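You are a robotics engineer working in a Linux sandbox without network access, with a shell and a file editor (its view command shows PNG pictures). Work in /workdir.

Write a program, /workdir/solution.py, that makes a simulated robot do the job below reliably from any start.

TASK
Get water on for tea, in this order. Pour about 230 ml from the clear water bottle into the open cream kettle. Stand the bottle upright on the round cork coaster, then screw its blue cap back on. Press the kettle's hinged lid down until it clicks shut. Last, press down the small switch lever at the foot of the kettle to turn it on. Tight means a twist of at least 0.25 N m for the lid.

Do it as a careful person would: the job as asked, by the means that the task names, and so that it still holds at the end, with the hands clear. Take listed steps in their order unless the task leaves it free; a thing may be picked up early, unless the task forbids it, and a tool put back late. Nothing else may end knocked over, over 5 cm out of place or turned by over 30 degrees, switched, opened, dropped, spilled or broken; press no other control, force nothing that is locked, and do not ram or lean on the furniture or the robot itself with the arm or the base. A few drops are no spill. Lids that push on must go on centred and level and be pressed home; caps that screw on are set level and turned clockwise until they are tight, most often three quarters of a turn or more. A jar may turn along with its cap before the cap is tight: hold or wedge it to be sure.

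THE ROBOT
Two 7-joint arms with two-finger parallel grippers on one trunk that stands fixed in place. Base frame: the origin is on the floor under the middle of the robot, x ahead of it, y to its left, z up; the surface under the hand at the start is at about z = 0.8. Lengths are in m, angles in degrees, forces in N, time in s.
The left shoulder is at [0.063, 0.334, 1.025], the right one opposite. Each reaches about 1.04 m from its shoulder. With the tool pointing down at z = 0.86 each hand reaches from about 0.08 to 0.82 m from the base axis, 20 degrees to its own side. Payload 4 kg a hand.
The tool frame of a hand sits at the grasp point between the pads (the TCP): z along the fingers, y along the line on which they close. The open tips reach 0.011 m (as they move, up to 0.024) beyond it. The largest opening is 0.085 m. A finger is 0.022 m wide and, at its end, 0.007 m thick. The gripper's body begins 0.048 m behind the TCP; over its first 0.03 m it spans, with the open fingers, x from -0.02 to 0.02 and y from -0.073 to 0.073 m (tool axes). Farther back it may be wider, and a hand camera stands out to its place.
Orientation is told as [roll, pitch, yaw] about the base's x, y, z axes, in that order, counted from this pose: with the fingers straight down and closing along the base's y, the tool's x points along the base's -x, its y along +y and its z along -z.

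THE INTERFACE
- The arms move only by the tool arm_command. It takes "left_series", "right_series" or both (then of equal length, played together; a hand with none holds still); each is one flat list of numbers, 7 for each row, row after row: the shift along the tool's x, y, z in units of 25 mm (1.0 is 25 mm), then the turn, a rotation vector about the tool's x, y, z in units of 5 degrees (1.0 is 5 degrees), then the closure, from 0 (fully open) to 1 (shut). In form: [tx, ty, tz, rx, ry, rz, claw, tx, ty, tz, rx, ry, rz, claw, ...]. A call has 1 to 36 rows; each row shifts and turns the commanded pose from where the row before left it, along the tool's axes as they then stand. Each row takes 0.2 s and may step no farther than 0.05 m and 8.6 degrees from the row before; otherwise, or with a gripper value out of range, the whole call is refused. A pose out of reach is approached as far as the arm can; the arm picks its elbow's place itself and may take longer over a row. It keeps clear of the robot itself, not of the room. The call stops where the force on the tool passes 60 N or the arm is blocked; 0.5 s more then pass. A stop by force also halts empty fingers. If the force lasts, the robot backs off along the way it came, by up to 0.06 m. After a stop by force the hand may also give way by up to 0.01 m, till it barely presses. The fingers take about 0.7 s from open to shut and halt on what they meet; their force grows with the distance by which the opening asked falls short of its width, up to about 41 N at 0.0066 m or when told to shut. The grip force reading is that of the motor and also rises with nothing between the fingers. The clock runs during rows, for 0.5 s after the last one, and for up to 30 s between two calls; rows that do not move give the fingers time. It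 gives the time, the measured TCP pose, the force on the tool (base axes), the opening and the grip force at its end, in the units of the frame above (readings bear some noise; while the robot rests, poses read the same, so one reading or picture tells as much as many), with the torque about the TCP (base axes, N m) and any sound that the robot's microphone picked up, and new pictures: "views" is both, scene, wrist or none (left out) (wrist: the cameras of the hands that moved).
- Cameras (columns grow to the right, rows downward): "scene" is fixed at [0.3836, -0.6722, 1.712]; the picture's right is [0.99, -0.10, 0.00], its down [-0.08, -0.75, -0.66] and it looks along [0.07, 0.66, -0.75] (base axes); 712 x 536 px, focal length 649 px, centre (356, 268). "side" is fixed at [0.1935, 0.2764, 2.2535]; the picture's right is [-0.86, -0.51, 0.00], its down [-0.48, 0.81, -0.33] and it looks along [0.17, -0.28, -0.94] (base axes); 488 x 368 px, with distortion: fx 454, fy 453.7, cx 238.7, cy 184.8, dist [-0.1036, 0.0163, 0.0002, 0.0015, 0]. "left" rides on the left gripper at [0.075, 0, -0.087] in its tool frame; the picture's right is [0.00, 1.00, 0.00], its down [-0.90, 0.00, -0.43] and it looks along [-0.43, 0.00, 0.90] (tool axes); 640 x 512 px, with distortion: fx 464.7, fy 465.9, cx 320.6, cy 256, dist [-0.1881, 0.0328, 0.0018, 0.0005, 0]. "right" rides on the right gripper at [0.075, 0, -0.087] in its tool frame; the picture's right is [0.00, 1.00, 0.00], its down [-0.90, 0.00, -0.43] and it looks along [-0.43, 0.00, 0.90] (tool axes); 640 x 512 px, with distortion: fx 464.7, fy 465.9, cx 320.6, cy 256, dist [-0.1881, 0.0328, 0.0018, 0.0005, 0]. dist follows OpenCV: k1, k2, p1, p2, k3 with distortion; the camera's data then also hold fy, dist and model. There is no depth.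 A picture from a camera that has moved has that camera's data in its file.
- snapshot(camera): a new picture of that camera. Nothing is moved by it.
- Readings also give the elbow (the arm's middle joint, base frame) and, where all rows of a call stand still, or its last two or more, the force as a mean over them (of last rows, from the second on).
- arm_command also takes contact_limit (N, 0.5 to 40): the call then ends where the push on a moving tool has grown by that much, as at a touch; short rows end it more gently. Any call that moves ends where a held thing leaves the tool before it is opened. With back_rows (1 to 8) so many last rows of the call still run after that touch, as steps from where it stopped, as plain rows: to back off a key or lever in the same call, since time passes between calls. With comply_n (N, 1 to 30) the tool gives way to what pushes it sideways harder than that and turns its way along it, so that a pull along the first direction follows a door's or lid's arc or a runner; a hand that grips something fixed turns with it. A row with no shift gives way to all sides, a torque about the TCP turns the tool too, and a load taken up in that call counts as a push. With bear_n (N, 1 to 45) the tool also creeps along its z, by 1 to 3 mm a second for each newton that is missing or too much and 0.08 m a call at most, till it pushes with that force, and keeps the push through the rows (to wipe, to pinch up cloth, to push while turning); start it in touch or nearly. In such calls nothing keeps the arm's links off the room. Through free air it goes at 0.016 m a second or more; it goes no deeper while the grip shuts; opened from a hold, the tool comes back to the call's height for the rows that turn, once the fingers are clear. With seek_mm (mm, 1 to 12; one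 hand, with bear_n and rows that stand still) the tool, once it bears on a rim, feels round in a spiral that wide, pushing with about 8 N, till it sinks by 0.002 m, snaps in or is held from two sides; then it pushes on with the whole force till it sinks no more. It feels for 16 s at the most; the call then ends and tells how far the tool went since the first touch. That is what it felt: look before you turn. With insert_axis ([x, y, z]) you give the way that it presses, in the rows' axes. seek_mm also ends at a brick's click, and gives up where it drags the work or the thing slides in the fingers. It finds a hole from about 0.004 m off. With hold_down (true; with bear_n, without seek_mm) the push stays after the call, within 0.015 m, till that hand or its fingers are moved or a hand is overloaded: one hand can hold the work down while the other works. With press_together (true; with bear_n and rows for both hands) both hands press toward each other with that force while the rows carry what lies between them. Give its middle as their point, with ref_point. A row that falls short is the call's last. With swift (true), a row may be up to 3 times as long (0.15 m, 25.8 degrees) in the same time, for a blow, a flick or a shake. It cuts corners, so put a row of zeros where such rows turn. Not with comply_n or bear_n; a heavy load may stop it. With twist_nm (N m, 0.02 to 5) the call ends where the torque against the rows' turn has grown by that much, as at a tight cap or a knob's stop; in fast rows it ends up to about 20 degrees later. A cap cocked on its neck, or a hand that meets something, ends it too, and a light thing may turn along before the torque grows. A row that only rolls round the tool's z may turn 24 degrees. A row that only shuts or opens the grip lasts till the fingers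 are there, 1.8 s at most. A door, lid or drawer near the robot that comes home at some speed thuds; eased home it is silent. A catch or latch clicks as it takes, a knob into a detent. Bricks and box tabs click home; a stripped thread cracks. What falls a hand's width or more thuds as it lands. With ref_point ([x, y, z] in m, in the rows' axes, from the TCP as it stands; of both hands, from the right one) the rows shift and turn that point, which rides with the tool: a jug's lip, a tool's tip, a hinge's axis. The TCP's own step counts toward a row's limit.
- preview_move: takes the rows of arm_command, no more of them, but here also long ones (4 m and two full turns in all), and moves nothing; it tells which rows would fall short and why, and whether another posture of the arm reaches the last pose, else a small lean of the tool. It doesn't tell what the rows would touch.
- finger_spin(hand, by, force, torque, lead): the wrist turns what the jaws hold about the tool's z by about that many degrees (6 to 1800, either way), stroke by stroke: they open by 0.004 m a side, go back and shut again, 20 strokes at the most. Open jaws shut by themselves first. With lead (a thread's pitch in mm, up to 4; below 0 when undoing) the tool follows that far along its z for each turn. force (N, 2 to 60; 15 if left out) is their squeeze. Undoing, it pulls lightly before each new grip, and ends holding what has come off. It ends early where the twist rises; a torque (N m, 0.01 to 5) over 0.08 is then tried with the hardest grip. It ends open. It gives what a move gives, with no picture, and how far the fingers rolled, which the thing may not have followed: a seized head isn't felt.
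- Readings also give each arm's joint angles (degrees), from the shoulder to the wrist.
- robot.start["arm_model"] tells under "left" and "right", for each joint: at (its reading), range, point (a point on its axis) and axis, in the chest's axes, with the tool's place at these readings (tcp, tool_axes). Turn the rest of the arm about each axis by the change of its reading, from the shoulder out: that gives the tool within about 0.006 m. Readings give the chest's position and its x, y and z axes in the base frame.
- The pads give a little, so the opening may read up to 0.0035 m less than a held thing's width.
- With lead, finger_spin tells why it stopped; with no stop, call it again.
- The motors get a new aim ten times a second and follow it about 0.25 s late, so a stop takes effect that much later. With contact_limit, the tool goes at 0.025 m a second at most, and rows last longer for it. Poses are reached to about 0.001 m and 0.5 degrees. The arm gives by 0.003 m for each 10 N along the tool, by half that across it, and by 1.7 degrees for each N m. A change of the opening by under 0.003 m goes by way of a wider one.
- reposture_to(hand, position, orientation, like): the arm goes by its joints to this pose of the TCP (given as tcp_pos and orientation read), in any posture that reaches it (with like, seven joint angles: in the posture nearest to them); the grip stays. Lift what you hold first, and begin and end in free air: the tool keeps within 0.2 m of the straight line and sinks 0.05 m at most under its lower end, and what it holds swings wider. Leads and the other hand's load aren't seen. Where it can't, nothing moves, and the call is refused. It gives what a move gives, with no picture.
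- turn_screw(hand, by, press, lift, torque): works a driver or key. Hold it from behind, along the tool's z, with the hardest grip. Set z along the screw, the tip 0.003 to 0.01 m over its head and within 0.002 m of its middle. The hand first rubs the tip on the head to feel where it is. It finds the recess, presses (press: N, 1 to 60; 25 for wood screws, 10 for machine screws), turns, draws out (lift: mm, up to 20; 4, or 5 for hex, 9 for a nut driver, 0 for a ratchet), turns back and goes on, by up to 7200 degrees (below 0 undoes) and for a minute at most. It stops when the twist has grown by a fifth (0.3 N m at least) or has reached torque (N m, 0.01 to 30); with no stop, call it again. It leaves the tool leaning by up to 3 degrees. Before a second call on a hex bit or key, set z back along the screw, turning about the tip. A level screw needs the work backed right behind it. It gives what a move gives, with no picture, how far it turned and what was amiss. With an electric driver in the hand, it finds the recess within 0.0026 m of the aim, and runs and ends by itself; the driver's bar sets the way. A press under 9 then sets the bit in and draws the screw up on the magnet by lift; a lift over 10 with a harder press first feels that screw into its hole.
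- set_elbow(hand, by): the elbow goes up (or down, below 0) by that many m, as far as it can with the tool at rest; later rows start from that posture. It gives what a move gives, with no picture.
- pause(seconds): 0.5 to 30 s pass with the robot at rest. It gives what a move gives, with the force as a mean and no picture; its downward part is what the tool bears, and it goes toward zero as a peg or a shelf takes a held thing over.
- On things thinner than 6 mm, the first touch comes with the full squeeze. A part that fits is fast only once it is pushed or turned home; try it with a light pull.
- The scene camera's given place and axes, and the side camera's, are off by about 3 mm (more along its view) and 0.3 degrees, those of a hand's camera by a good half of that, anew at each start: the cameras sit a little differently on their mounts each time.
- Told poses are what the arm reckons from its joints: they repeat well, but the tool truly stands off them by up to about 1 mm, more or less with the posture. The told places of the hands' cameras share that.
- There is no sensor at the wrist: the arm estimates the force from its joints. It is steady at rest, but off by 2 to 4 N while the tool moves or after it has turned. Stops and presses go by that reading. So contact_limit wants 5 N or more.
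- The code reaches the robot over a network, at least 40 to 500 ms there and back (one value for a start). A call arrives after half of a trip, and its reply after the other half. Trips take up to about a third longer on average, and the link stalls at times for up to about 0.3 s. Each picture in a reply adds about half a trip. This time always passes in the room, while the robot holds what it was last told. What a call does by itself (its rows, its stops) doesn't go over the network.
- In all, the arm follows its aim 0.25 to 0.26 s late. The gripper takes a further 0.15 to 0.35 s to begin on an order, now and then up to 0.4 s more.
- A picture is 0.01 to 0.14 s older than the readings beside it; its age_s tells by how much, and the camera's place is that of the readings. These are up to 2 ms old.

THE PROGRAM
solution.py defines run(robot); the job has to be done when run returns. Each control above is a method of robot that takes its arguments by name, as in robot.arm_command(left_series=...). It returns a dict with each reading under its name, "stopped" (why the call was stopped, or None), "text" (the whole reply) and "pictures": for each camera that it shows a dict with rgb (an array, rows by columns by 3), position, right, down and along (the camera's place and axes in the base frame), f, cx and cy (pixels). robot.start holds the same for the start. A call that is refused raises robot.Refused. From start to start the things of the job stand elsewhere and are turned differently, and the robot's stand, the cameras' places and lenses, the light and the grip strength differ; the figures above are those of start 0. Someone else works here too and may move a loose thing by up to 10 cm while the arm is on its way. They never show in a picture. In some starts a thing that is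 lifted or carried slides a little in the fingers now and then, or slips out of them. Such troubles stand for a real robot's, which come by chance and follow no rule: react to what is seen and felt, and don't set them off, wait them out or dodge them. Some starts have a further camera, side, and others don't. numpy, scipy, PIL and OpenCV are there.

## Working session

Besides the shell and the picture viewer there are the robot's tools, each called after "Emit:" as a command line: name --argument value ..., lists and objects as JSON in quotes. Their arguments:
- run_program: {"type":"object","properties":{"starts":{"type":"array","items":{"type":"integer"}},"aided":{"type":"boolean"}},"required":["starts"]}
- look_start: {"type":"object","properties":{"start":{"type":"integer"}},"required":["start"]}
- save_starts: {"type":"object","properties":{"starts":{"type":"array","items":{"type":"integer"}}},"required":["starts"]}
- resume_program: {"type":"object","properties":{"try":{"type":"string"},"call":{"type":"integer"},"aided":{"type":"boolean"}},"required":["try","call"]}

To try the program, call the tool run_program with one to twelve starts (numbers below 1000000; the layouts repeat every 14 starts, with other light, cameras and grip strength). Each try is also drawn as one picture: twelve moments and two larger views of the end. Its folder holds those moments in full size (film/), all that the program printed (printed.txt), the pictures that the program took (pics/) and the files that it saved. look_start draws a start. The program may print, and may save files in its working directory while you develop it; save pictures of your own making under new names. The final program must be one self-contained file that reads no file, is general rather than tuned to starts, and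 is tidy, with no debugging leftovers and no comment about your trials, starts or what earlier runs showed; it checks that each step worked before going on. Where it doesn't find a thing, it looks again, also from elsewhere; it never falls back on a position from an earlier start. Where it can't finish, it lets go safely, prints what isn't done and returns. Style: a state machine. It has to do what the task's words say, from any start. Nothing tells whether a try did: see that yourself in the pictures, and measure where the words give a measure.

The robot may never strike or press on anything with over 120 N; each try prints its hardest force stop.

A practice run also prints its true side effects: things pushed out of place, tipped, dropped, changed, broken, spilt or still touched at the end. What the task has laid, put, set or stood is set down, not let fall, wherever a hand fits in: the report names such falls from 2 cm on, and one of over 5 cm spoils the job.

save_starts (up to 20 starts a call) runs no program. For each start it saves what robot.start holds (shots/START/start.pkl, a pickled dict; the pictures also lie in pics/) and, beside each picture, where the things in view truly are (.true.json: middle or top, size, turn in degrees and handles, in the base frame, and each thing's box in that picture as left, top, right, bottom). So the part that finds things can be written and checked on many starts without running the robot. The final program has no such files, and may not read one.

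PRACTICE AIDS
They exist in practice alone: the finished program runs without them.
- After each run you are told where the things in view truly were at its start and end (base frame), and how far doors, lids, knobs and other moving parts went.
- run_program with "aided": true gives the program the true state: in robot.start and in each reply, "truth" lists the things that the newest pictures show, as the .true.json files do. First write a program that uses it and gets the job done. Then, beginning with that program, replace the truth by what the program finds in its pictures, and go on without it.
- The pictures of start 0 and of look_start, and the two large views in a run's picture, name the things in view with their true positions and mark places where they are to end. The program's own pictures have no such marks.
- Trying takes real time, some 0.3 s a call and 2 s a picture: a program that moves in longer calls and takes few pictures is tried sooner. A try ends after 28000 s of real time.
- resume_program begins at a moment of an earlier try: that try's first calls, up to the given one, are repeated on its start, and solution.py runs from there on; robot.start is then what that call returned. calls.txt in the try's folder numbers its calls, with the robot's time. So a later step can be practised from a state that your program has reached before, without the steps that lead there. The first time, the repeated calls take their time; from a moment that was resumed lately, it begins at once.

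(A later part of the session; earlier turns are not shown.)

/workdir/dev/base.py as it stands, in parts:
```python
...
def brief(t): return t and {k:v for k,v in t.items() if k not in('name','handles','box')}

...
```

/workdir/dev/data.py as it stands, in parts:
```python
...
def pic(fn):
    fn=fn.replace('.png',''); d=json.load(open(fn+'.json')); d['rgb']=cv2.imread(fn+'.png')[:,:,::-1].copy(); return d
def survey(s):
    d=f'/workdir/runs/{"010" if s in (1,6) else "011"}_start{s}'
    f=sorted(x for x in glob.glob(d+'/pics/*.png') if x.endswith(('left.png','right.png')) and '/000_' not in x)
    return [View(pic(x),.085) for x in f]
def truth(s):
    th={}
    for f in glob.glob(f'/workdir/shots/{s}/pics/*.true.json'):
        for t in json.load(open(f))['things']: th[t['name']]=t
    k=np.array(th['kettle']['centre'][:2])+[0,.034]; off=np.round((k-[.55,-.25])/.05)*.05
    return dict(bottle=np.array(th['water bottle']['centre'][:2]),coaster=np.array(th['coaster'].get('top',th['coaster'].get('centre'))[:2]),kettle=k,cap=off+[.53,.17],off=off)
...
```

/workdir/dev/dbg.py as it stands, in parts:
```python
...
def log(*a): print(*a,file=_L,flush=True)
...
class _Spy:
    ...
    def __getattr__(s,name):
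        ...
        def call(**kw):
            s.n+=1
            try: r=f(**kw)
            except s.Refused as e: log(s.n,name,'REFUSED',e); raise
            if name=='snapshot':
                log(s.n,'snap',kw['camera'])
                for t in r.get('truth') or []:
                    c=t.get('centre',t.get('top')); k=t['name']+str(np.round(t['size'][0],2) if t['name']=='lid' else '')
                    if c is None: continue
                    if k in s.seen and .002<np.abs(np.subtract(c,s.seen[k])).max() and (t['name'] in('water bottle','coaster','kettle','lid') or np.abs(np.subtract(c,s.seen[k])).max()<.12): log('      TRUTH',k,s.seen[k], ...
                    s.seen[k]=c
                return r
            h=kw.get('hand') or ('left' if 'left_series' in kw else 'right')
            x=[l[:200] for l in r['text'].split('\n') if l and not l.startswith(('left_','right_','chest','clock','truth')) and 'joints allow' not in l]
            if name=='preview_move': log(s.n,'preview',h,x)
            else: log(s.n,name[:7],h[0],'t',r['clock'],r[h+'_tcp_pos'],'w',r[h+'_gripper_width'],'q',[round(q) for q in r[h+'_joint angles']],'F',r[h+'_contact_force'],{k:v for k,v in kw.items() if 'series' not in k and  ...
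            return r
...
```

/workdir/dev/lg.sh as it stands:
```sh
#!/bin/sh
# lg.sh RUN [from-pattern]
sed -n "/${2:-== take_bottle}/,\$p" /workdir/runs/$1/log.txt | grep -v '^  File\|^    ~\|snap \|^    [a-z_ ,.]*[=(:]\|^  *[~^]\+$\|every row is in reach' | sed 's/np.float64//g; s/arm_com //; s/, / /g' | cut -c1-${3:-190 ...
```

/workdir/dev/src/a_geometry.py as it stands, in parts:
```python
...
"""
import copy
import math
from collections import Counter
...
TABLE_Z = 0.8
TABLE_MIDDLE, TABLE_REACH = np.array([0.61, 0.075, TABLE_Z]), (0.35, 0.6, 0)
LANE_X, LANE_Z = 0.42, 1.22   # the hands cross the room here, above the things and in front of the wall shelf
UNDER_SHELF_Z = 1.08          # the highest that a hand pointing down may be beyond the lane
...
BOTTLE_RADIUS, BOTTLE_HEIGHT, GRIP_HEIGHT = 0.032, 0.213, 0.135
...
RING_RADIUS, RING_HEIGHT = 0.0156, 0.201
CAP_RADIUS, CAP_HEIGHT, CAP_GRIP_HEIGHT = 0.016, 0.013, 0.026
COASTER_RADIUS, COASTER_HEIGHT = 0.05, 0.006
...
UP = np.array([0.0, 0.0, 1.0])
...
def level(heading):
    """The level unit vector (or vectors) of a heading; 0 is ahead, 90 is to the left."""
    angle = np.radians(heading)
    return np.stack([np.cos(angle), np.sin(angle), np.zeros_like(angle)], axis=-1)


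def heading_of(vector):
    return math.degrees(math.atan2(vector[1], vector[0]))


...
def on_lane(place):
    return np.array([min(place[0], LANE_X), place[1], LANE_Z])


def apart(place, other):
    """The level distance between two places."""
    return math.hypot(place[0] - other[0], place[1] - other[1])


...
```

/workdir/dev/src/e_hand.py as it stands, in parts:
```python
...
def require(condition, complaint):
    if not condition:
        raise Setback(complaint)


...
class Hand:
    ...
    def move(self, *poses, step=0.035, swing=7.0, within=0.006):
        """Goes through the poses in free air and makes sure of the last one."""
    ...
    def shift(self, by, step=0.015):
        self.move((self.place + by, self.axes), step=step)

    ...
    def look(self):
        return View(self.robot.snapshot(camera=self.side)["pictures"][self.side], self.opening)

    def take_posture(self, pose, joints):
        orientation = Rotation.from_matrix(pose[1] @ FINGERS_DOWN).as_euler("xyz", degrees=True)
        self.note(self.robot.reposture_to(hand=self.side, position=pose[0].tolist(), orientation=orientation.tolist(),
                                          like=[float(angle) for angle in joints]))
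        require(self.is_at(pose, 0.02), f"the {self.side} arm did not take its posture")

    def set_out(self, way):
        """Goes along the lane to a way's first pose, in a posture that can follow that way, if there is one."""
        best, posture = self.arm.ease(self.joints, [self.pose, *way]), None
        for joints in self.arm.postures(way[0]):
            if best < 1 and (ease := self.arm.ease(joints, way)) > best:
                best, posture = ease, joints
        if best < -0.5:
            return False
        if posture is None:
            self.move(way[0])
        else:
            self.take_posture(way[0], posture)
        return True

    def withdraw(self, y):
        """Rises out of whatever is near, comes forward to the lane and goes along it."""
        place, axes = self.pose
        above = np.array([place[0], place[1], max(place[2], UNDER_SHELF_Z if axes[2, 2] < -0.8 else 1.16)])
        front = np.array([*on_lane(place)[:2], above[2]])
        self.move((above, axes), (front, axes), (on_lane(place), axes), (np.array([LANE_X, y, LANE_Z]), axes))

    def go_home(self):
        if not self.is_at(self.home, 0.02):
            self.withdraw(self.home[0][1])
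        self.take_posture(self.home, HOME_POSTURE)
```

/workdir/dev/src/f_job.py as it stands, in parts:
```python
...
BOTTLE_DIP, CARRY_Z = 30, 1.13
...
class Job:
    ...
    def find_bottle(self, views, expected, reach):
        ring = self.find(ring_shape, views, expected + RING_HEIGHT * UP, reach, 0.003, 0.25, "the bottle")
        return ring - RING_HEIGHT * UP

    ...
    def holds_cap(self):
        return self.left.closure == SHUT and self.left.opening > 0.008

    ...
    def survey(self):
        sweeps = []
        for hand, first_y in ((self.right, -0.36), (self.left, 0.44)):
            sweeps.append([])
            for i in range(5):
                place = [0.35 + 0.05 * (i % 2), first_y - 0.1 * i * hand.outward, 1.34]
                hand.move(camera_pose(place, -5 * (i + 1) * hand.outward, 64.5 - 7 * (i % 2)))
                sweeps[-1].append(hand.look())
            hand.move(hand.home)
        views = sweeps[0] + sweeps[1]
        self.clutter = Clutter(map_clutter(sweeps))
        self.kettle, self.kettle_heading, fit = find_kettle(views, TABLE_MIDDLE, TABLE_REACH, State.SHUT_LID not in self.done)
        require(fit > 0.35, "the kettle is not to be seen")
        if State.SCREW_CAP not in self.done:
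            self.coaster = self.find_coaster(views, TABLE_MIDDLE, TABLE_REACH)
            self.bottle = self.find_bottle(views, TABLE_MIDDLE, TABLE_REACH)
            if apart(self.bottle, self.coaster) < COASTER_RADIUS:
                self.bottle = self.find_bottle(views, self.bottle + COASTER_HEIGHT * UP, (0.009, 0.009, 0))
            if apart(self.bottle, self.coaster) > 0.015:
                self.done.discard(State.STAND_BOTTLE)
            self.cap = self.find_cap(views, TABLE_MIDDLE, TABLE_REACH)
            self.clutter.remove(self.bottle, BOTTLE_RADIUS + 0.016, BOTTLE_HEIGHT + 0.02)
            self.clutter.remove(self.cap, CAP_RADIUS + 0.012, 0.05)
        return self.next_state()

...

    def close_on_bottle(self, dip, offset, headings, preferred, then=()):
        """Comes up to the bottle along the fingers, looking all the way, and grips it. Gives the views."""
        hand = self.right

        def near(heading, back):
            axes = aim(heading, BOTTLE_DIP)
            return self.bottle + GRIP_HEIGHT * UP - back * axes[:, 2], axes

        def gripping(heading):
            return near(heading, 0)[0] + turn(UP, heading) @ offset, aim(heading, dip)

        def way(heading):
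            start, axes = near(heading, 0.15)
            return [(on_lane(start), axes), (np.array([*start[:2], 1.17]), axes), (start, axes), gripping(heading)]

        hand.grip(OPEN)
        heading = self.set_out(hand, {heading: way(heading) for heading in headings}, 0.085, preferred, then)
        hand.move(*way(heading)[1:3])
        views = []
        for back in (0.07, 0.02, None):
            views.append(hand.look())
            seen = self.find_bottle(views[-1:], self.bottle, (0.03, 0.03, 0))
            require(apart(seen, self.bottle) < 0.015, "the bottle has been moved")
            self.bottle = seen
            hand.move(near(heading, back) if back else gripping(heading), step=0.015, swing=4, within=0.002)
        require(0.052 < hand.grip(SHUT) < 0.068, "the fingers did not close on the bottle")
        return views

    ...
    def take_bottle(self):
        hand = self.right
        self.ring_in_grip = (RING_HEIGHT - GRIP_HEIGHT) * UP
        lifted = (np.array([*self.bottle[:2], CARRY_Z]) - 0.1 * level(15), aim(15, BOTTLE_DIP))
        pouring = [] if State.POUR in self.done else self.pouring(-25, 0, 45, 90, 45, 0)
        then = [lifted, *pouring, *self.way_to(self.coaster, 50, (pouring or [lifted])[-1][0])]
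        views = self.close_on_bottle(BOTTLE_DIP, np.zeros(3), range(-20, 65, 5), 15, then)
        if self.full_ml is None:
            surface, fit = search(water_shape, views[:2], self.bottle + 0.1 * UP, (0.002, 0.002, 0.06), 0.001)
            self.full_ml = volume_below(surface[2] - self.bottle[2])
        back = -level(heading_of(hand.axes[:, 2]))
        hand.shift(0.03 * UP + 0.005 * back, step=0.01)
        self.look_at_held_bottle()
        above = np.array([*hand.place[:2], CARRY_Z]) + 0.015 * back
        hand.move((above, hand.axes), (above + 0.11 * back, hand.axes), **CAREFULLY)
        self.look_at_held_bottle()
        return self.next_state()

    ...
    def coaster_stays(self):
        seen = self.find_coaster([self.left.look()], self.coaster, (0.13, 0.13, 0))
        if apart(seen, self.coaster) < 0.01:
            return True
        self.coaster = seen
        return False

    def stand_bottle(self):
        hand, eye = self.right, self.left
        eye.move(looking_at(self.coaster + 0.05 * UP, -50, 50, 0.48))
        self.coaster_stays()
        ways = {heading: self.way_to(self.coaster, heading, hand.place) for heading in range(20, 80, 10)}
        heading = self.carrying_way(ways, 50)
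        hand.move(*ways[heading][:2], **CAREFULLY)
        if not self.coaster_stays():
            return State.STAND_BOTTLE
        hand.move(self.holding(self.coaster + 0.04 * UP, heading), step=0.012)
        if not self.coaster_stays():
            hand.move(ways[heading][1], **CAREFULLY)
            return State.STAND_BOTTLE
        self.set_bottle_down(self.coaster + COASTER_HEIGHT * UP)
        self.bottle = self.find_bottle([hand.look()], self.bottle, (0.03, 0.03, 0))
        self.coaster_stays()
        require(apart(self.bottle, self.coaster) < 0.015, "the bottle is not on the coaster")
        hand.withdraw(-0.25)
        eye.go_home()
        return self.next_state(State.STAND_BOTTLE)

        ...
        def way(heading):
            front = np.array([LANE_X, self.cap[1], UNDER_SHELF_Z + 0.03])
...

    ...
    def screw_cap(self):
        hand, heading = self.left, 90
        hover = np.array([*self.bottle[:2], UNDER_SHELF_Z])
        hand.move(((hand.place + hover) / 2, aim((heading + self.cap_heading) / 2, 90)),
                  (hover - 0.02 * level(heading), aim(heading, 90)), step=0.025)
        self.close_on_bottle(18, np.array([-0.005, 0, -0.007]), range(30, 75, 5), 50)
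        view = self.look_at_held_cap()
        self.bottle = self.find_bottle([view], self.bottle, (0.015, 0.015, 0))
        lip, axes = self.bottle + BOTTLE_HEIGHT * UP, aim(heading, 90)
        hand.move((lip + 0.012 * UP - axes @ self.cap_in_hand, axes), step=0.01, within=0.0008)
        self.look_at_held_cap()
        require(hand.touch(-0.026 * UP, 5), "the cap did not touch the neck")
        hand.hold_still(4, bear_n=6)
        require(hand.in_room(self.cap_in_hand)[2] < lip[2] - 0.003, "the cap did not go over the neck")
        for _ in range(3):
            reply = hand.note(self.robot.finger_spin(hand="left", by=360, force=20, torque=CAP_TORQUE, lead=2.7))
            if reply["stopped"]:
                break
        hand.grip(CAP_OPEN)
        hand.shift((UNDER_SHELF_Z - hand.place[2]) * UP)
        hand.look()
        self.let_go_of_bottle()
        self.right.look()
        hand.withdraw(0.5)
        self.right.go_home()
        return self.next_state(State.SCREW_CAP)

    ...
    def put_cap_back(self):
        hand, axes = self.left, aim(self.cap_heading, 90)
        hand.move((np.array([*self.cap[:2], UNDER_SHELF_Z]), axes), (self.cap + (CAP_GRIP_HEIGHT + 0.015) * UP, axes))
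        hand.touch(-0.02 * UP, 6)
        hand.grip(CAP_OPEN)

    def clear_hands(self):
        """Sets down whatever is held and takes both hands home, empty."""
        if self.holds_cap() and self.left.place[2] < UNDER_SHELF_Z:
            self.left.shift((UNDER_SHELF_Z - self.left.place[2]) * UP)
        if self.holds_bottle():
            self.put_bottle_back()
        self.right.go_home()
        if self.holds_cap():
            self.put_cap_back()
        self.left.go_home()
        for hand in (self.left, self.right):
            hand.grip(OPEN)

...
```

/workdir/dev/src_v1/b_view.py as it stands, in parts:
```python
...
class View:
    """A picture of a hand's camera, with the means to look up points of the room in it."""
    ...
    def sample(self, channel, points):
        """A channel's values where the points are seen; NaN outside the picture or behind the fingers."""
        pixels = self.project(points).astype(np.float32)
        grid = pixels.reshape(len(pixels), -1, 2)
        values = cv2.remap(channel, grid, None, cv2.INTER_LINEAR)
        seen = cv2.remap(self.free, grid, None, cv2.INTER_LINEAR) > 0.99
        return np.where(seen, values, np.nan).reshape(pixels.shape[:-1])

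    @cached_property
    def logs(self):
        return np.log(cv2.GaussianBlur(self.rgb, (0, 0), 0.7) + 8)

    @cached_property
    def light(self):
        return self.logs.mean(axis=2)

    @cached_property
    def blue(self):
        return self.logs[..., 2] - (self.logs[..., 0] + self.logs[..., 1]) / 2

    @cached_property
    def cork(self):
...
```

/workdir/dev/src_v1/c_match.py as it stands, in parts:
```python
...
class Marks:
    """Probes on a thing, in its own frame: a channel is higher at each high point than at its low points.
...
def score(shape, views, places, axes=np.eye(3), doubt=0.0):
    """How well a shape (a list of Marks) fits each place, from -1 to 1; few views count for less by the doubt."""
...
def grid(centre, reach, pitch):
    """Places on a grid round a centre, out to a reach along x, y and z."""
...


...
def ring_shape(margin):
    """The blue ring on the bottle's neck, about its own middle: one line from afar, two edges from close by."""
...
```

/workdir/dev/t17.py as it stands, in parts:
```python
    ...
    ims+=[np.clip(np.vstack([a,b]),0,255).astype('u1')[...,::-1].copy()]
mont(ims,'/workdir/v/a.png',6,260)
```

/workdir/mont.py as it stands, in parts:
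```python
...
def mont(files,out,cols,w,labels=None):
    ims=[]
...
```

```bash
cd /workdir; dev/lg.sh 014_start5 '== screw_cap' 200 | head -24; grep 'search ring' runs/014_start5/log.txt | tail -3
```

```text
== screw_cap after call 78 cpu 24
79 l t 185.5 [0.5868 0.383 1.0803] w 0.0317 q [7 31 25 60 -13 91 -75] F [-0.9 0.1 1.6]  
80 r t 186.5 [0.4219 -0.2495 1.2223] w 0.0847 q [109 14 156 113 -65 93 104] F [-1.3 -1.1 -0.4]  
    ranked [(50 61) (45 69) (55 54) (40 71) (60 48)]
81 reposture_to REFUSED it found no way there; nothing moved
== recover after call 81 cpu 24
82 r t 188.9 [0.4203 -0.3602 1.2199] w 0.0847 q [98 1 154 104 -58 98 110] F [-1.4 0.4 -0.1]  
83 repostu r t 195.9 [0.4202 -0.3597 1.2205] w 0.0847 q [3 -27 7 113 -1 44 6] F [-1.4 -2.1 -0.9]  
84 l t 201.4 [0.6312 0.2728 0.8405] w 0.0312 q [5 47 0 75 0 59 24] F [-0.2 0.7 2.6]  
85 l t 204.5 [0.6308 0.273 0.8257] w 0.0312 q [5 48 0 75 0 57 24] F [0.1 -0.6 -0.8] {'contact_limit': 6} ["stopped in row 11 (left hand): the force on the tool changed by as much as was asked; the com
86 l t 205.7 [0.6308 0.273 0.8257] w 0.0492 q [5 48 0 75 0 57 24] F [0.4 -0.4 -0.4]  
87 l t 210.6 [0.4193 0.3594 1.2198] w 0.0492 q [-3 8 2 66 0 106 35] F [0.6 -1.7 -2.2]  
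88 repostu l t 214.5 [0.42 0.3603 1.2199] w 0.0492 q [2 -27 7 113 -1 44 6] F [-0.3 -0.8 -2.0]  
89 l t 215.9 [0.42 0.3601 1.2199] w 0.0852 q [2 -27 7 113 -1 44 6] F [-0.9 -0.2 -1.0]  
90 r t 216.6 [0.4202 -0.3596 1.2205] w 0.0847 q [3 -27 8 113 -1 44 6] F [-1.5 0.7 0.9]  
== survey after call 90 cpu 24
91 r t 217.7 [0.3698 -0.3581 1.2263] w 0.0847 q [7 -35 12 115 -2 49 12] F [-1.0 -2.1 1.1]  
      TRUTH coaster [0.583 0.396 0.803] -> [0.583 0.396 0.806] 
      TRUTH coaster [0.583 0.396 0.806] -> [0.583 0.396 0.803] 0
93 r t 219.2 [0.4339 -0.2541 1.2308] w 0.0847 q [5 -28 -4 118 -5 32 3] F [-0.5 -2.7 1.0]  
      TRUTH coaster [0.583 0.396 0.803] -> [0.583 0.396 0.806] 
      TRUTH coaster [0.583 0.396 0.806] -> [0.583 0.396 0.803] 0
95 r t 220.6 [0.3698 -0.1547 1.2265] w 0.0847 q [0 -30 -23 112 -4 45 -9] F [-1.5 -0.6 0.2]  
      TRUTH coaster [0.583 0.396 0.803] -> [0.583 0.396 0.806] 
    search ring_shape [0.5902 0.4047 1.001 ] fit 0.19 d [-19.8 329.7   0. ]
    search ring_shape [0.5901 0.4043 1.001 ] fit 0.19 d [-19.9 329.3   0. ]
    search ring_shape [0.5902 0.4046 1.001 ] fit 0.18 d [-19.8 329.6   0. ]
```

```bash
cd /workdir/dev; cat > t22.py <<'E'
from data import *
ims=[]
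def unwrap(f,c):
    v=View(pic(f),.085); c=np.array(c); h=heading_of(v.origin-c)
    A,Z=np.meshgrid(h+np.linspace(-90,90,200),np.linspace(.14,0,280))
    pts=c+.032*level(A)+Z[...,None]*UP
    im=np.dstack([v.sample(np.ascontiguousarray(v.rgb[...,i]),pts) for i in range(3)]); im=np.nan_to_num(im); im=np.clip(im*200/np.percentile(im,98),0,255).astype('u1')[...,::-1].copy()
    for z in range(0,140,20): cv2.putText(im,str(z),(0,280-2*z),0,.35,(0,255,255)); cv2.line(im,(0,280-2*z),(12,280-2*z),(0,255,255))
    return im
def pics(run,side): return sorted(glob.glob(f'/workdir/runs/{run}/pics/*_{side}.png'))
ims.append(unwrap('/workdir/runs/013_start0/pics/108_right',[.435,.262,.806]))
ims.append(unwrap('/workdir/runs/013_start0/pics/083_left',[.435,.262,.806]))
ims.append(unwrap('/workdir/runs/013_start0/pics/036_right',[.716,-.034,.8]))
ims.append(unwrap(pics('014_start5','right')[6],[.802,.168,.8]))
ims.append(unwrap(pics('014_start5','right')[7],[.802,.168,.8]))
ims.append(unwrap(pics('014_start0','right')[-2],[.432,.263,.806]))
ims.append(unwrap(pics('014_start5','left')[-5],[.587,.402,.806]))
for s in (1,2,3,4,7,8,9):
    T=truth(s); f=[x for x in pics(f'{"010" if s in (1,6) else "011"}_start{s}','right')][-1]; ims.append(unwrap(f,[*T['bottle'],.8]))
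mont(ims,'/workdir/v/a.png',7,200)
mont([pics('014_start5','left')[i] for i in (-5,-4,-3)],'/workdir/v/b.png',3,470)
a=cv2.imread('/workdir/v/a.png'); b=cv2.imread('/workdir/v/b.png')[:,:1400]; cv2.imwrite('/workdir/v/a.png',np.vstack([a,b]))
E
python3 t22.py
```

```text
(no output)
```

View /workdir/v/a.png

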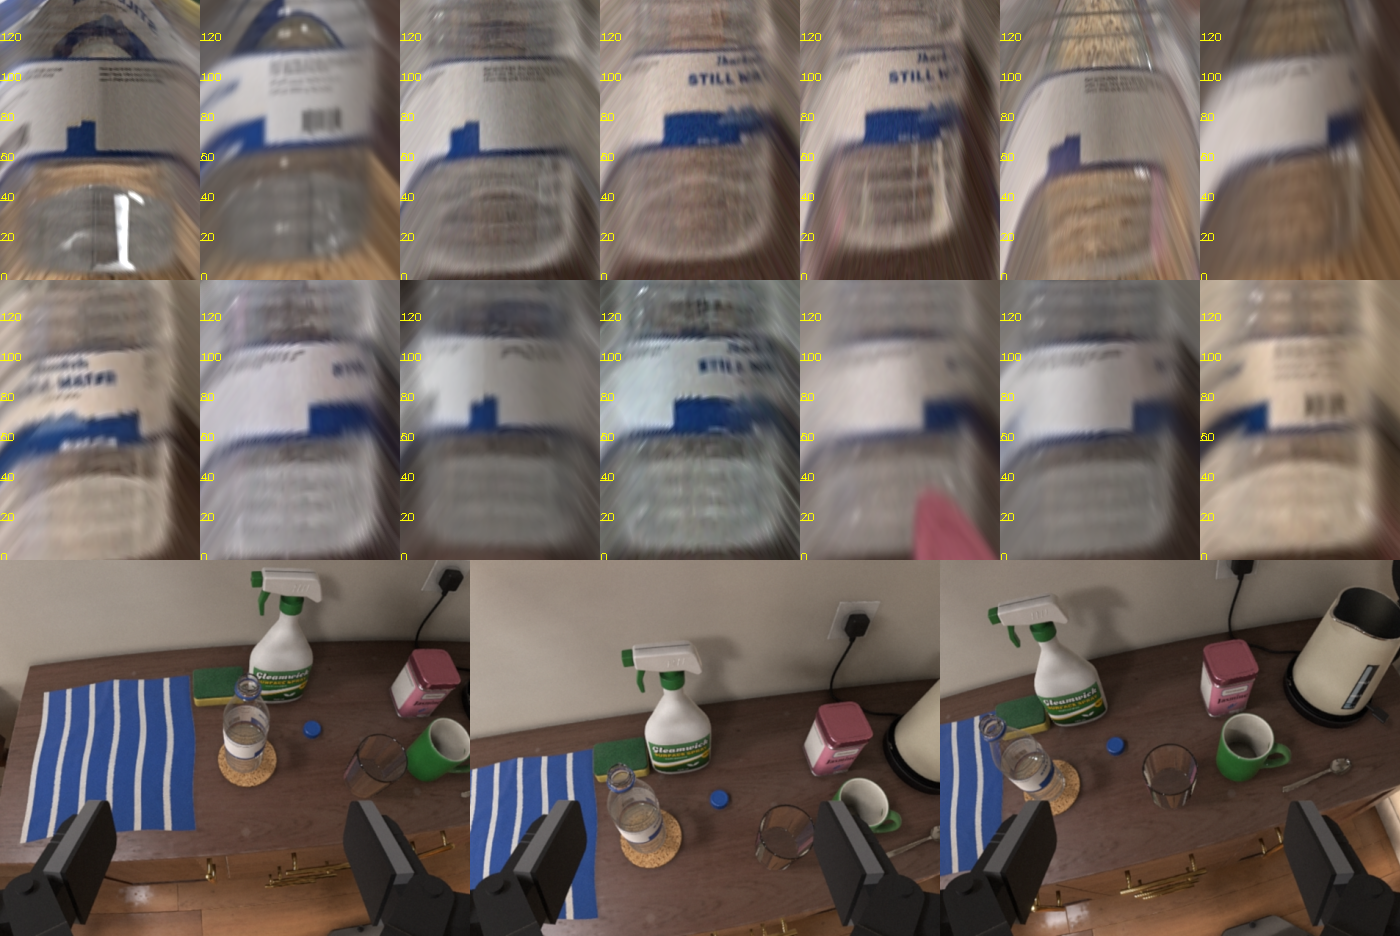

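```bash
cd /workdir/dev; python3 - <<'E'
p='/workdir/dev/src/b_view.py'; s=open(p).read()
s=s.replace('''    @cached_property
    def cork(self):''','''    @cached_property
    def paper(self):
        return cv2.GaussianBlur(self.logs[..., 2], (0, 0), 0.8)

    @cached_property
    def cork(self):''')
open(p,'w').write(s)
E
cat > t23.py <<'E'
from data import *
def label(margin):
    out=np.tile(level(np.arange(0,360,20)),(2,1)); side=np.repeat([[1],[-1]],18,axis=0)
    edge=BOTTLE_RADIUS*out+(0.086+0.025*side-RING_HEIGHT)*UP
    return Marks("paper",0.2,edge-2*margin*side*UP,[edge+2*margin*side*UP],out-0.2*UP)
def both(margin): return ring_shape(margin)+([label(margin)] if margin>.002 else [])
def lab(margin): return [label(margin)]
def runner(thing,views,c,reach,true):
    places=grid(c,reach,.003); sc=score(thing(.003),views,places,doubt=.15*(len(views)-1)); far=np.linalg.norm((places-true)[:,:2],axis=1)>.015
    return sc[~far].max().round(2),sc[far].max().round(2)
def pics(run,side): return sorted(glob.glob(f'/workdir/runs/{run}/pics/*_{side}.png'))
for s in (0,1,2,4,5,8,12):
    V=survey(s); b=np.array([*truth(s)['bottle'],1.001])
    print(s,[runner(t,V,np.array([.65,.1,1.001]),(.25,.4,0),b) for t in (ring_shape,lab,both)])
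V=[View(pic(f),.085) for f in pics('014_start5','left')[-5:]+pics('014_start5','right')[-5:]]
for z in (1.001,1.004,1.007): print('resurvey',z,[runner(t,V,np.array([.6,.3,z]),(.2,.3,0),np.array([.587,.402,0])) for t in (ring_shape,lab,both)])
for f in pics('014_start0','right')[-4:]+pics('014_start0','left')[-8:-6]+pics('014_start0','right')[6:9]+pics('014_start5','right')[6:9]:
    v=View(pic(f),.085); b=np.array([.432,.263,1.007]) if int(f.split('/')[-1][:3])>55 else np.array([.716,-.034,1.001] if 'start0' in f else [.802,.168,1.001])
    print(f[-14:],[runner(t,[v],b,(.12,.12,0),b) for t in (ring_shape,lab,both)])
E
python3 t23.py | sed 's/np.float64//g; s/[()]//g'
```

```text
0 [0.42, 0.08, 0.36, 0.39, 0.29, 0.19]
1 [0.25, 0.05, 0.3, 0.42, 0.27, 0.21]
2 [0.5, 0.11, 0.31, 0.4, 0.33, 0.18]
4 [0.52, 0.1, 0.31, 0.37, 0.39, 0.18]
5 [0.43, 0.08, 0.4, 0.46, 0.41, 0.19]
8 [0.4, 0.07, 0.46, 0.35, 0.43, 0.17]
12 [0.42, 0.05, 0.61, 0.45, 0.49, 0.18]
resurvey 1.001 [0.2, 0.03, 0.21, 0.38, 0.16, 0.17]
resurvey 1.004 [0.28, 0.04, 0.21, 0.38, 0.22, 0.16]
resurvey 1.007 [0.32, 0.05, 0.29, 0.39, 0.21, 0.16]
/074_right.png [0.34, 0.25, 0.56, 1.0, 0.34, 0.49]
/103_right.png [0.4, 0.32, 0.6, 0.74, 0.24, 0.61]
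/105_right.png [0.29, 0.24, 0.51, 1.0, 0.31, 0.53]
/107_right.png [0.18, 0.29, 0.39, 1.0, 0.18, 0.64]
s/068_left.png [0.05, 0.49, -0.04, 0.93, -0.04, 0.55]
s/075_left.png [0.82, 0.36, 0.85, 0.69, 0.83, 0.32]
/036_right.png [0.73, 0.24, 0.57, 0.61, 0.55, 0.39]
/038_right.png [0.68, 0.19, 0.58, 0.67, 0.43, 0.43]
/040_right.png [0.8, 0.22, 1.0, 1.0, 0.8, 0.35]
/035_right.png [0.66, 0.29, 0.59, 0.87, 0.58, 0.42]
/038_right.png [0.75, 0.22, 0.8, 0.55, 0.66, 0.4]
/040_right.png [0.7, 0.24, 1.0, 1.0, 0.7, 0.38]
```

```bash
cd /workdir/dev; cp src_v1/b_view.py src/b_view.py; cat > ed.py <<'E'
def sub(name,*pairs):
    p='/workdir/dev/'+(name if name.endswith('.py') else {'a':'src/a_geometry.py','b':'src/b_view.py','c':'src/c_match.py','d':'src/d_clutter.py','e':'src/e_hand.py','f':'src/f_job.py'}[name]); s=open(p).read()
    for a,b in zip(pairs[::2],pairs[1::2]):
        if isinstance(a,tuple):
            i=s.index(a[0]); j=s.index(a[1],i+1) if a[1] else len(s); s=s[:i]+b+s[j:]
        else:
            assert s.count(a)==1,(s.count(a),a); s=s.replace(a,b)
    open(p,'w').write(s)
E
python3 - <<'E'
from ed import sub
sub('e',('    def set_out(','    def go_home'),'''    def set_out(self, way):
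        """Goes along the lane to a way's first pose, in a posture that can follow that way, if there is one."""
        present = self.arm.ease(self.joints, [self.pose, *way])
        if present < 0.7:
            postures = [(self.arm.ease(joints, way), joints) for joints in self.arm.postures(way[0])]
            for ease, joints in sorted(postures, key=lambda entry: -entry[0]):
                if ease > max(present + 0.1, -0.5):
                    with contextlib.suppress(self.robot.Refused):
                        self.take_posture(way[0], joints)
                        return True
        if present > -0.5:
            self.move(way[0])
        return present > -0.5

    def withdraw(self, y):
        """Backs and rises out of whatever is near, comes forward to the lane and goes along it."""
        place, axes = self.pose
        points_down = axes[2, 2] < -0.8
        back = place if points_down or place[2] > 0.98 else place - 0.1 * axes[:, 2]
        above = np.array([*back[:2], max(back[2], UNDER_SHELF_Z if points_down else 1.16)])
        front = np.array([*on_lane(above)[:2], above[2]])
        self.move(*((stop, axes) for stop in (back, above, front, on_lane(above), np.array([LANE_X, y, LANE_Z]))))

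''')
sub('a','import copy\n','import contextlib\nimport copy\n')
sub('f','''            self.bottle = self.find_bottle(views, TABLE_MIDDLE, TABLE_REACH)
            if apart(self.bottle, self.coaster) < COASTER_RADIUS:
                self.bottle = self.find_bottle(views, self.bottle + COASTER_HEIGHT * UP, (0.009, 0.009, 0))
''','''            rough = self.find_bottle(views, TABLE_MIDDLE + COASTER_HEIGHT / 2 * UP, TABLE_REACH)
            rough[2] = TABLE_Z + (COASTER_HEIGHT if apart(rough, self.coaster) < COASTER_RADIUS else 0)
            self.bottle = self.find_bottle(views, rough, (0.009, 0.009, 0))
''',
'''reach, 0.003, 0.25, "the bottle")''','''reach, 0.003, 0.16 if len(views) > 2 else 0.3, "the bottle")''',
'def close_on_bottle(self, dip, offset, headings, preferred, then=()):','def close_on_bottle(self, eye, dip, offset, headings, preferred, then=()):',
'''            views.append(hand.look())
            seen = self.find_bottle''','''            views.append(eye.look())
            seen = self.find_bottle''',
'self.close_on_bottle(BOTTLE_DIP,','self.close_on_bottle(hand, BOTTLE_DIP,',
'''        self.bottle = self.find_bottle([hand.look()], self.bottle, (0.03, 0.03, 0))
        self.coaster_stays()
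        require(apart(self.bottle, self.coaster) < 0.015, "the bottle is not on the coaster")
        hand.withdraw(-0.25)
''','''        seen = self.find_bottle([eye.look()], self.bottle, (0.03, 0.03, 0))
        require(self.coaster_stays() and apart(seen, self.coaster) < 0.015, "the bottle is not on the coaster")
        hand.go_home()
''',
'''        self.close_on_bottle(18,''','''        self.close_on_bottle(hand, 18,''',
'''        if self.holds_cap() and self.left.place[2] < UNDER_SHELF_Z:
            self.left.shift((UNDER_SHELF_Z - self.left.place[2]) * UP)
''','''        self.left.withdraw(0.5)
''',
'''        hand.move((np.array([*self.cap[:2], UNDER_SHELF_Z]), axes), (self.cap + (CAP_GRIP_HEIGHT + 0.015) * UP, axes))
''','''        above = np.array([*self.cap[:2], UNDER_SHELF_Z])
        hand.move((on_lane(above), axes), (np.array([*on_lane(above)[:2], UNDER_SHELF_Z + 0.02]), axes), (above, axes),
                  (self.cap + (CAP_GRIP_HEIGHT + 0.015) * UP, axes))
''')
sub('dbg.py',"if c is None: continue","if c is None: continue\n                    if k=='coaster': c=c[:2]")
E
./build.sh dbg.py; cat > /workdir/dev/brief.sh <<'E'
#!/bin/sh
# brief.sh RUN... : states, setbacks, stops, truth jumps
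for r in "$@"; do echo "#### $r"; grep -h '^!!\|REFUSED\|out of reach\|stopped\|Error\|heard' /workdir/runs/$r/log.txt | grep -v 'force on the tool changed by as much' | sed 's/ w 0.*\] *\[/ [/; s/arm_com //; s/, / /g' | cut -c1-230; done
E
chmod +x brief.sh
```

```text
(no output)
```

Emit:
run_program --starts '[0,5]' --aided true

```text
start 0: the program ran to its end; ended at 302 s after 157 calls; force stops 0; side effects: water tipped; spilled 259 ml or g; something was spilt; picture: runs/015_start0/film.png
truly, at the start (base frame, m): water bottle middle [0.716, -0.034, 0.906], turned 76.0 degrees; kettle middle [0.55, -0.284, 0.914], turned -90.0 degrees; coaster top [0.428, 0.259, 0.806], turned 88.0 degrees; kettle lid middle [0.55, -0.305, 1.072], turned to 82.0 degrees (shut 0.0, open 82.0); kettle switch middle [0.453, -0.308, 0.838], turned to 0.0 degrees (shut 0.0, open 14.0); lid middle [0.58, -0.04, 0.907], turned -90.0 degrees; mug middle [0.44, -0.04, 0.847], turned -120.0 degrees; tumbler middle [0.43, 0.1, 0.846], turned -90.0 degrees; teaspoon middle [0.385, -0.15, 0.807], turned -85.0 degrees; tea tin middle [0.58, -0.04, 0.856], turned -90.0 degrees; spray bottle middle [0.62, 0.23, 0.935], turned -90.0 degrees
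truly, at the end (base frame, m): water bottle middle [0.265, -0.575, 0.031], turned 52.0 degrees; kettle middle [0.55, -0.284, 0.914], turned -90.0 degrees; coaster top [0.428, 0.259, 0.806], turned 88.0 degrees; kettle lid middle [0.55, -0.305, 1.072], turned to 82.0 degrees (shut 0.0, open 82.0); kettle switch middle [0.453, -0.308, 0.838], turned to 0.0 degrees (shut 0.0, open 14.0); bookend middle [0.62, 0.278, 1.56], turned -90.0 degrees; hymnal middle [0.613, 0.338, 1.57], turned -90.0 degrees; spray bottle middle [0.62, 0.23, 0.935], turned -90.0 degrees; daily readings book middle [0.618, 0.363, 1.582], turned -90.0 degrees; coaster middle [0.428, 0.259, 0.803], turned 88.0 degrees; word studies book middle [0.628, 0.396, 1.595], turned -90.0 degrees; second commentary volume middle [0.633, 0.436, 1.602], turned -90.0 degrees; kettle base middle [0.55, -0.252, 0.811], turned -90.0 degrees
truly, parts that move: kettle lid turns from 0 (shut) to 82 (open) degrees: 82 at the start, 82 to 82 on the way, 82 at the end; kettle switch turns from 0 (shut) to 14 (open) degrees: 0 at the start, 0 to 0 on the way, 0 at the end; spray bottle trigger turns from 0 (shut) to 20 (open) degrees: -0 at the start, -0 to -0 on the way, -0 at the end
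take_bottle: the held bottle is not to be seen
recover: the right hand was stopped: stopped in row 4 (right hand): the held thing left the tool; the commanded pose is now the measured one
survey: the bottle is not to be seen
survey: the bottle is not to be seen
survey: the bottle is not to be seen
survey: the bottle is not to be seen
Not done: pour the water; stand the bottle on the coaster; screw the cap on; shut the lid; switch the kettle on

start 5: the program ran to its end; ended at 224 s after 103 calls; force stops 0; side effects: water/cap is still touched; picture: runs/015_start5/film.png
truly, at the start (base frame, m): water bottle middle [0.802, 0.168, 0.906], turned -47.0 degrees; kettle middle [0.65, -0.184, 0.914], turned -90.0 degrees; coaster top [0.583, 0.396, 0.806], turned 22.0 degrees; kettle lid middle [0.651, -0.205, 1.072], turned to 82.0 degrees (shut 0.0, open 82.0); kettle switch middle [0.553, -0.208, 0.838], turned to 0.0 degrees (shut 0.0, open 14.0); tumbler middle [0.53, 0.2, 0.846], turned -90.0 degrees; mug middle [0.54, 0.06, 0.847], turned -120.0 degrees
truly, at the end (base frame, m): water bottle middle [0.587, 0.401, 0.912], turned 5.0 degrees; kettle middle [0.65, -0.184, 0.914], turned -90.0 degrees; coaster top [0.583, 0.396, 0.806], turned 22.0 degrees; kettle lid middle [0.651, -0.205, 1.072], turned to 81.8 degrees (shut 0.0, open 82.0); kettle switch middle [0.553, -0.208, 0.838], turned to 0.0 degrees (shut 0.0, open 14.0); lid middle [0.419, 0.499, 1.203], turned 33.0 degrees; spray bottle trigger middle [0.72, 0.367, 1.025], turned to -0.0 degrees (shut 0.0, open 20.0); teaspoon middle [0.485, -0.05, 0.807], turned -85.0 degrees
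truly, parts that move: kettle lid turns from 0 (shut) to 82 (open) degrees: 82 at the start, 81.8 to 82 on the way, 81.8 at the end; kettle switch turns from 0 (shut) to 14 (open) degrees: 0 at the start, 0 to 0 on the way, 0 at the end; spray bottle trigger turns from 0 (shut) to 20 (open) degrees: -0 at the start, -0 to -0 on the way, -0 at the end; top sideboard drawer slides from 0 (shut) to 308 (open) mm: 0 at the start, 0 to 0 on the way, 0 at the end
screw_cap: the right hand fell short of its aim
recover: the right hand was stopped: stopped in row 19 (right hand): the arm was blocked (upper arm on something outside); the commanded pose is now the measured one
recover: the right hand was stopped: stopped in row 6 (right hand): the arm was blocked (upper arm on something outside); the commanded pose is now the measured one
recover: the right hand was stopped: stopped in row 6 (right hand): the arm was blocked (upper arm on something outside); the commanded pose is now the measured one
recover: the right hand was stopped: stopped in row 6 (right hand): the arm was blocked (upper arm on something outside); the commanded pose is now the measured one
The hands could not be cleared: the right hand was stopped: stopped in row 7 (right hand): the arm was blocked (upper arm on something outside); the commanded pose is now the measured one
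Not done: screw the cap on; shut the lid; switch the kettle on
```

```bash
cd /workdir; dev/lg.sh 015_start0 '== take_bottle' 200 | sed -n '10,34p'; ls runs/015_start0/pics | grep right.png | sed -n '7,13p' | tr '\n' ' '; dev/lg.sh 015_start5 '== screw_cap' 300 | head -16
```

```text
    search ring_shape [ 0.7124 -0.0349  1.001 ] fit 0.82 d [ 0.6 -0.   0. ]
33 r t 72.5 [0.7126 -0.035 0.9341] w 0.0853 q [-132 -44 -148 104 11 -22 -33] F [1.8 2.6 2.5]  
34 r t 74.7 [0.7124 -0.0353 0.9349] w 0.0605 q [-132 -44 -148 104 11 -22 -33] F [1.8 2.8 3.4]  
    search water_shape [ 0.7154 -0.0337  0.9382] fit 0.71 d [ 3.   1.3 38.2]
35 r t 77.6 [0.7091 -0.0349 0.9696] w 0.0447 q [-132 -40 -149 103 10 -18 -30] F [3.8 4.5 5.7]  
      TRUTH water bottle [0.716 -0.034 0.906] -> [0.711 -0.034 0.907] 0
    search ring_shape [-0.0023  0.001   0.034 ] fit 0.25 d [ -2.3   1.  -32. ]
!! SETBACK take_bottle the held bottle is not to be seen
== recover after call 36 cpu 17
37 l t 80.6 [0.4195 0.4993 1.2204] w 0.0853 q [17 -26 42 107 -8 48 33] F [3.1 -6.4 -6.9]  
38 r t 82.1 [0.7082 -0.0353 1.01] w 0.026 q [-133 -35 -150 101 13 -12 -30] F [1.4 4.3 3.7]  ['stopped in row 4 (right hand): the held thing left the tool; the commanded pose is now the measured one']
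!! SETBACK recover the right hand was stopped: stopped in row 4 (right hand): the held thing left the tool; the commanded pose is now the measured one
== recover after call 38 cpu 17
39 l t 84.0 [0.4196 0.5004 1.2202] w 0.0853 q [16 -26 41 108 -8 47 32] F [2.9 -6.2 -6.9]  
40 r t 91.2 [0.4209 -0.3594 1.2182] w 0.026 q [39 -40 31 121 16 34 4] F [2.1 4.1 -2.5]  
41 repostu r t 94.6 [0.4193 -0.3595 1.2198] w 0.026 q [3 -27 8 114 -1 44 6] F [1.2 3.6 -3.6]  
42 l t 97.2 [0.4199 0.3603 1.2193] w 0.0853 q [1 -27 7 113 -3 44 8] F [1.6 -5.1 -7.4]  
43 repostu l t 98.3 [0.4198 0.3599 1.2196] w 0.0853 q [1 -27 7 113 -3 44 8] F [1.9 -5.5 -7.5]  
44 l t 99.4 [0.4198 0.3598 1.2197] w 0.0853 q [1 -27 7 113 -3 44 8] F [1.9 -5.7 -8.0]  
45 r t 101.2 [0.4195 -0.3598 1.2205] w 0.0853 q [3 -27 8 114 -1 44 6] F [1.3 2.0 1.7]  ['heard: thud thud']
== survey after call 45 cpu 17
46 r t 102.4 [0.3702 -0.3579 1.2265] w 0.0853 q [7 -35 12 115 -2 49 12] F [1.8 4.3 1.1]  
      TRUTH water bottle [0.711 -0.034 0.907] -> [0.265 -0.575 0.031] 90
48 r t 104.4 [0.4338 -0.2547 1.2299] w 0.0853 q [4 -28 -4 118 -4 32 3] F [1.3 2.9 2.2]  
50 r t 106.6 [0.3691 -0.1547 1.2281] w 0.0853 q [0 -30 -22 112 -5 45 -8] F [2.7 4.0 1.0]  
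036_right.png 038_right.png 040_right.png 046_right.png 061_right.png 063_right.png 065_right.png == screw_cap after call 81 cpu 20
82 l t 191.5 [0.5866 0.3806 1.0791] w 0.0312 q [6 31 24 60 -12 91 -76] F [0.0 -0.2 2.0]  
83 r t 192.2 [0.4208 -0.3599 1.2199] w 0.0852 q [3 -27 8 114 -1 43 6] F [2.2 -0.7 0.1]  
    ranked [(50 53) (45 61) (55 46) (40 70) (60 41)]
84 reposture_to REFUSED it found no way there; nothing moved
85 reposture_to REFUSED it found no way there; nothing moved
86 reposture_to REFUSED it found no way there; nothing moved
87 reposture_to REFUSED it found no way there; nothing moved
88 reposture_to REFUSED it found no way there; nothing moved
89 reposture_to REFUSED it found no way there; nothing moved
90 reposture_to REFUSED it found no way there; nothing moved
91 reposture_to REFUSED it found no way there; nothing moved
92 reposture_to REFUSED it found no way there; nothing moved
93 r t 197.6 [0.4188 0.2753 1.2178] w 0.0852 q [-81 -27 -126 77 -14 27 -9] F [1.8 -0.4 1.0]  ['right hand out of reach approached as far as the arm can: row 20 (row 20: the arm would meet the other arm; short by 0.034 m and 2.0 degrees)']
!! SETBACK screw_cap the right hand fell short of its aim
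== recover after call 93 cpu 20
```

```bash
cd /workdir; python3 mont.py v/a.png 3 500 $(ls runs/015_start0/pics/*right.png | sed -n '9,11p') runs/015_start0/film/$(ls runs/015_start0/film | sed -n 3p) runs/015_start0/film/$(ls runs/015_start0/film | sed -n 4p) runs/015_start5/film/$(ls runs/015_start5/film | sed -n 12p); ls runs/015_start0/film
```

```text
00_0s.png
01_21s.png
02_35s.png
03_66s.png
04_84s.png
05_102s.png
06_115s.png
07_151s.png
08_193s.png
09_226s.png
10_257s.png
11_302s.png
```

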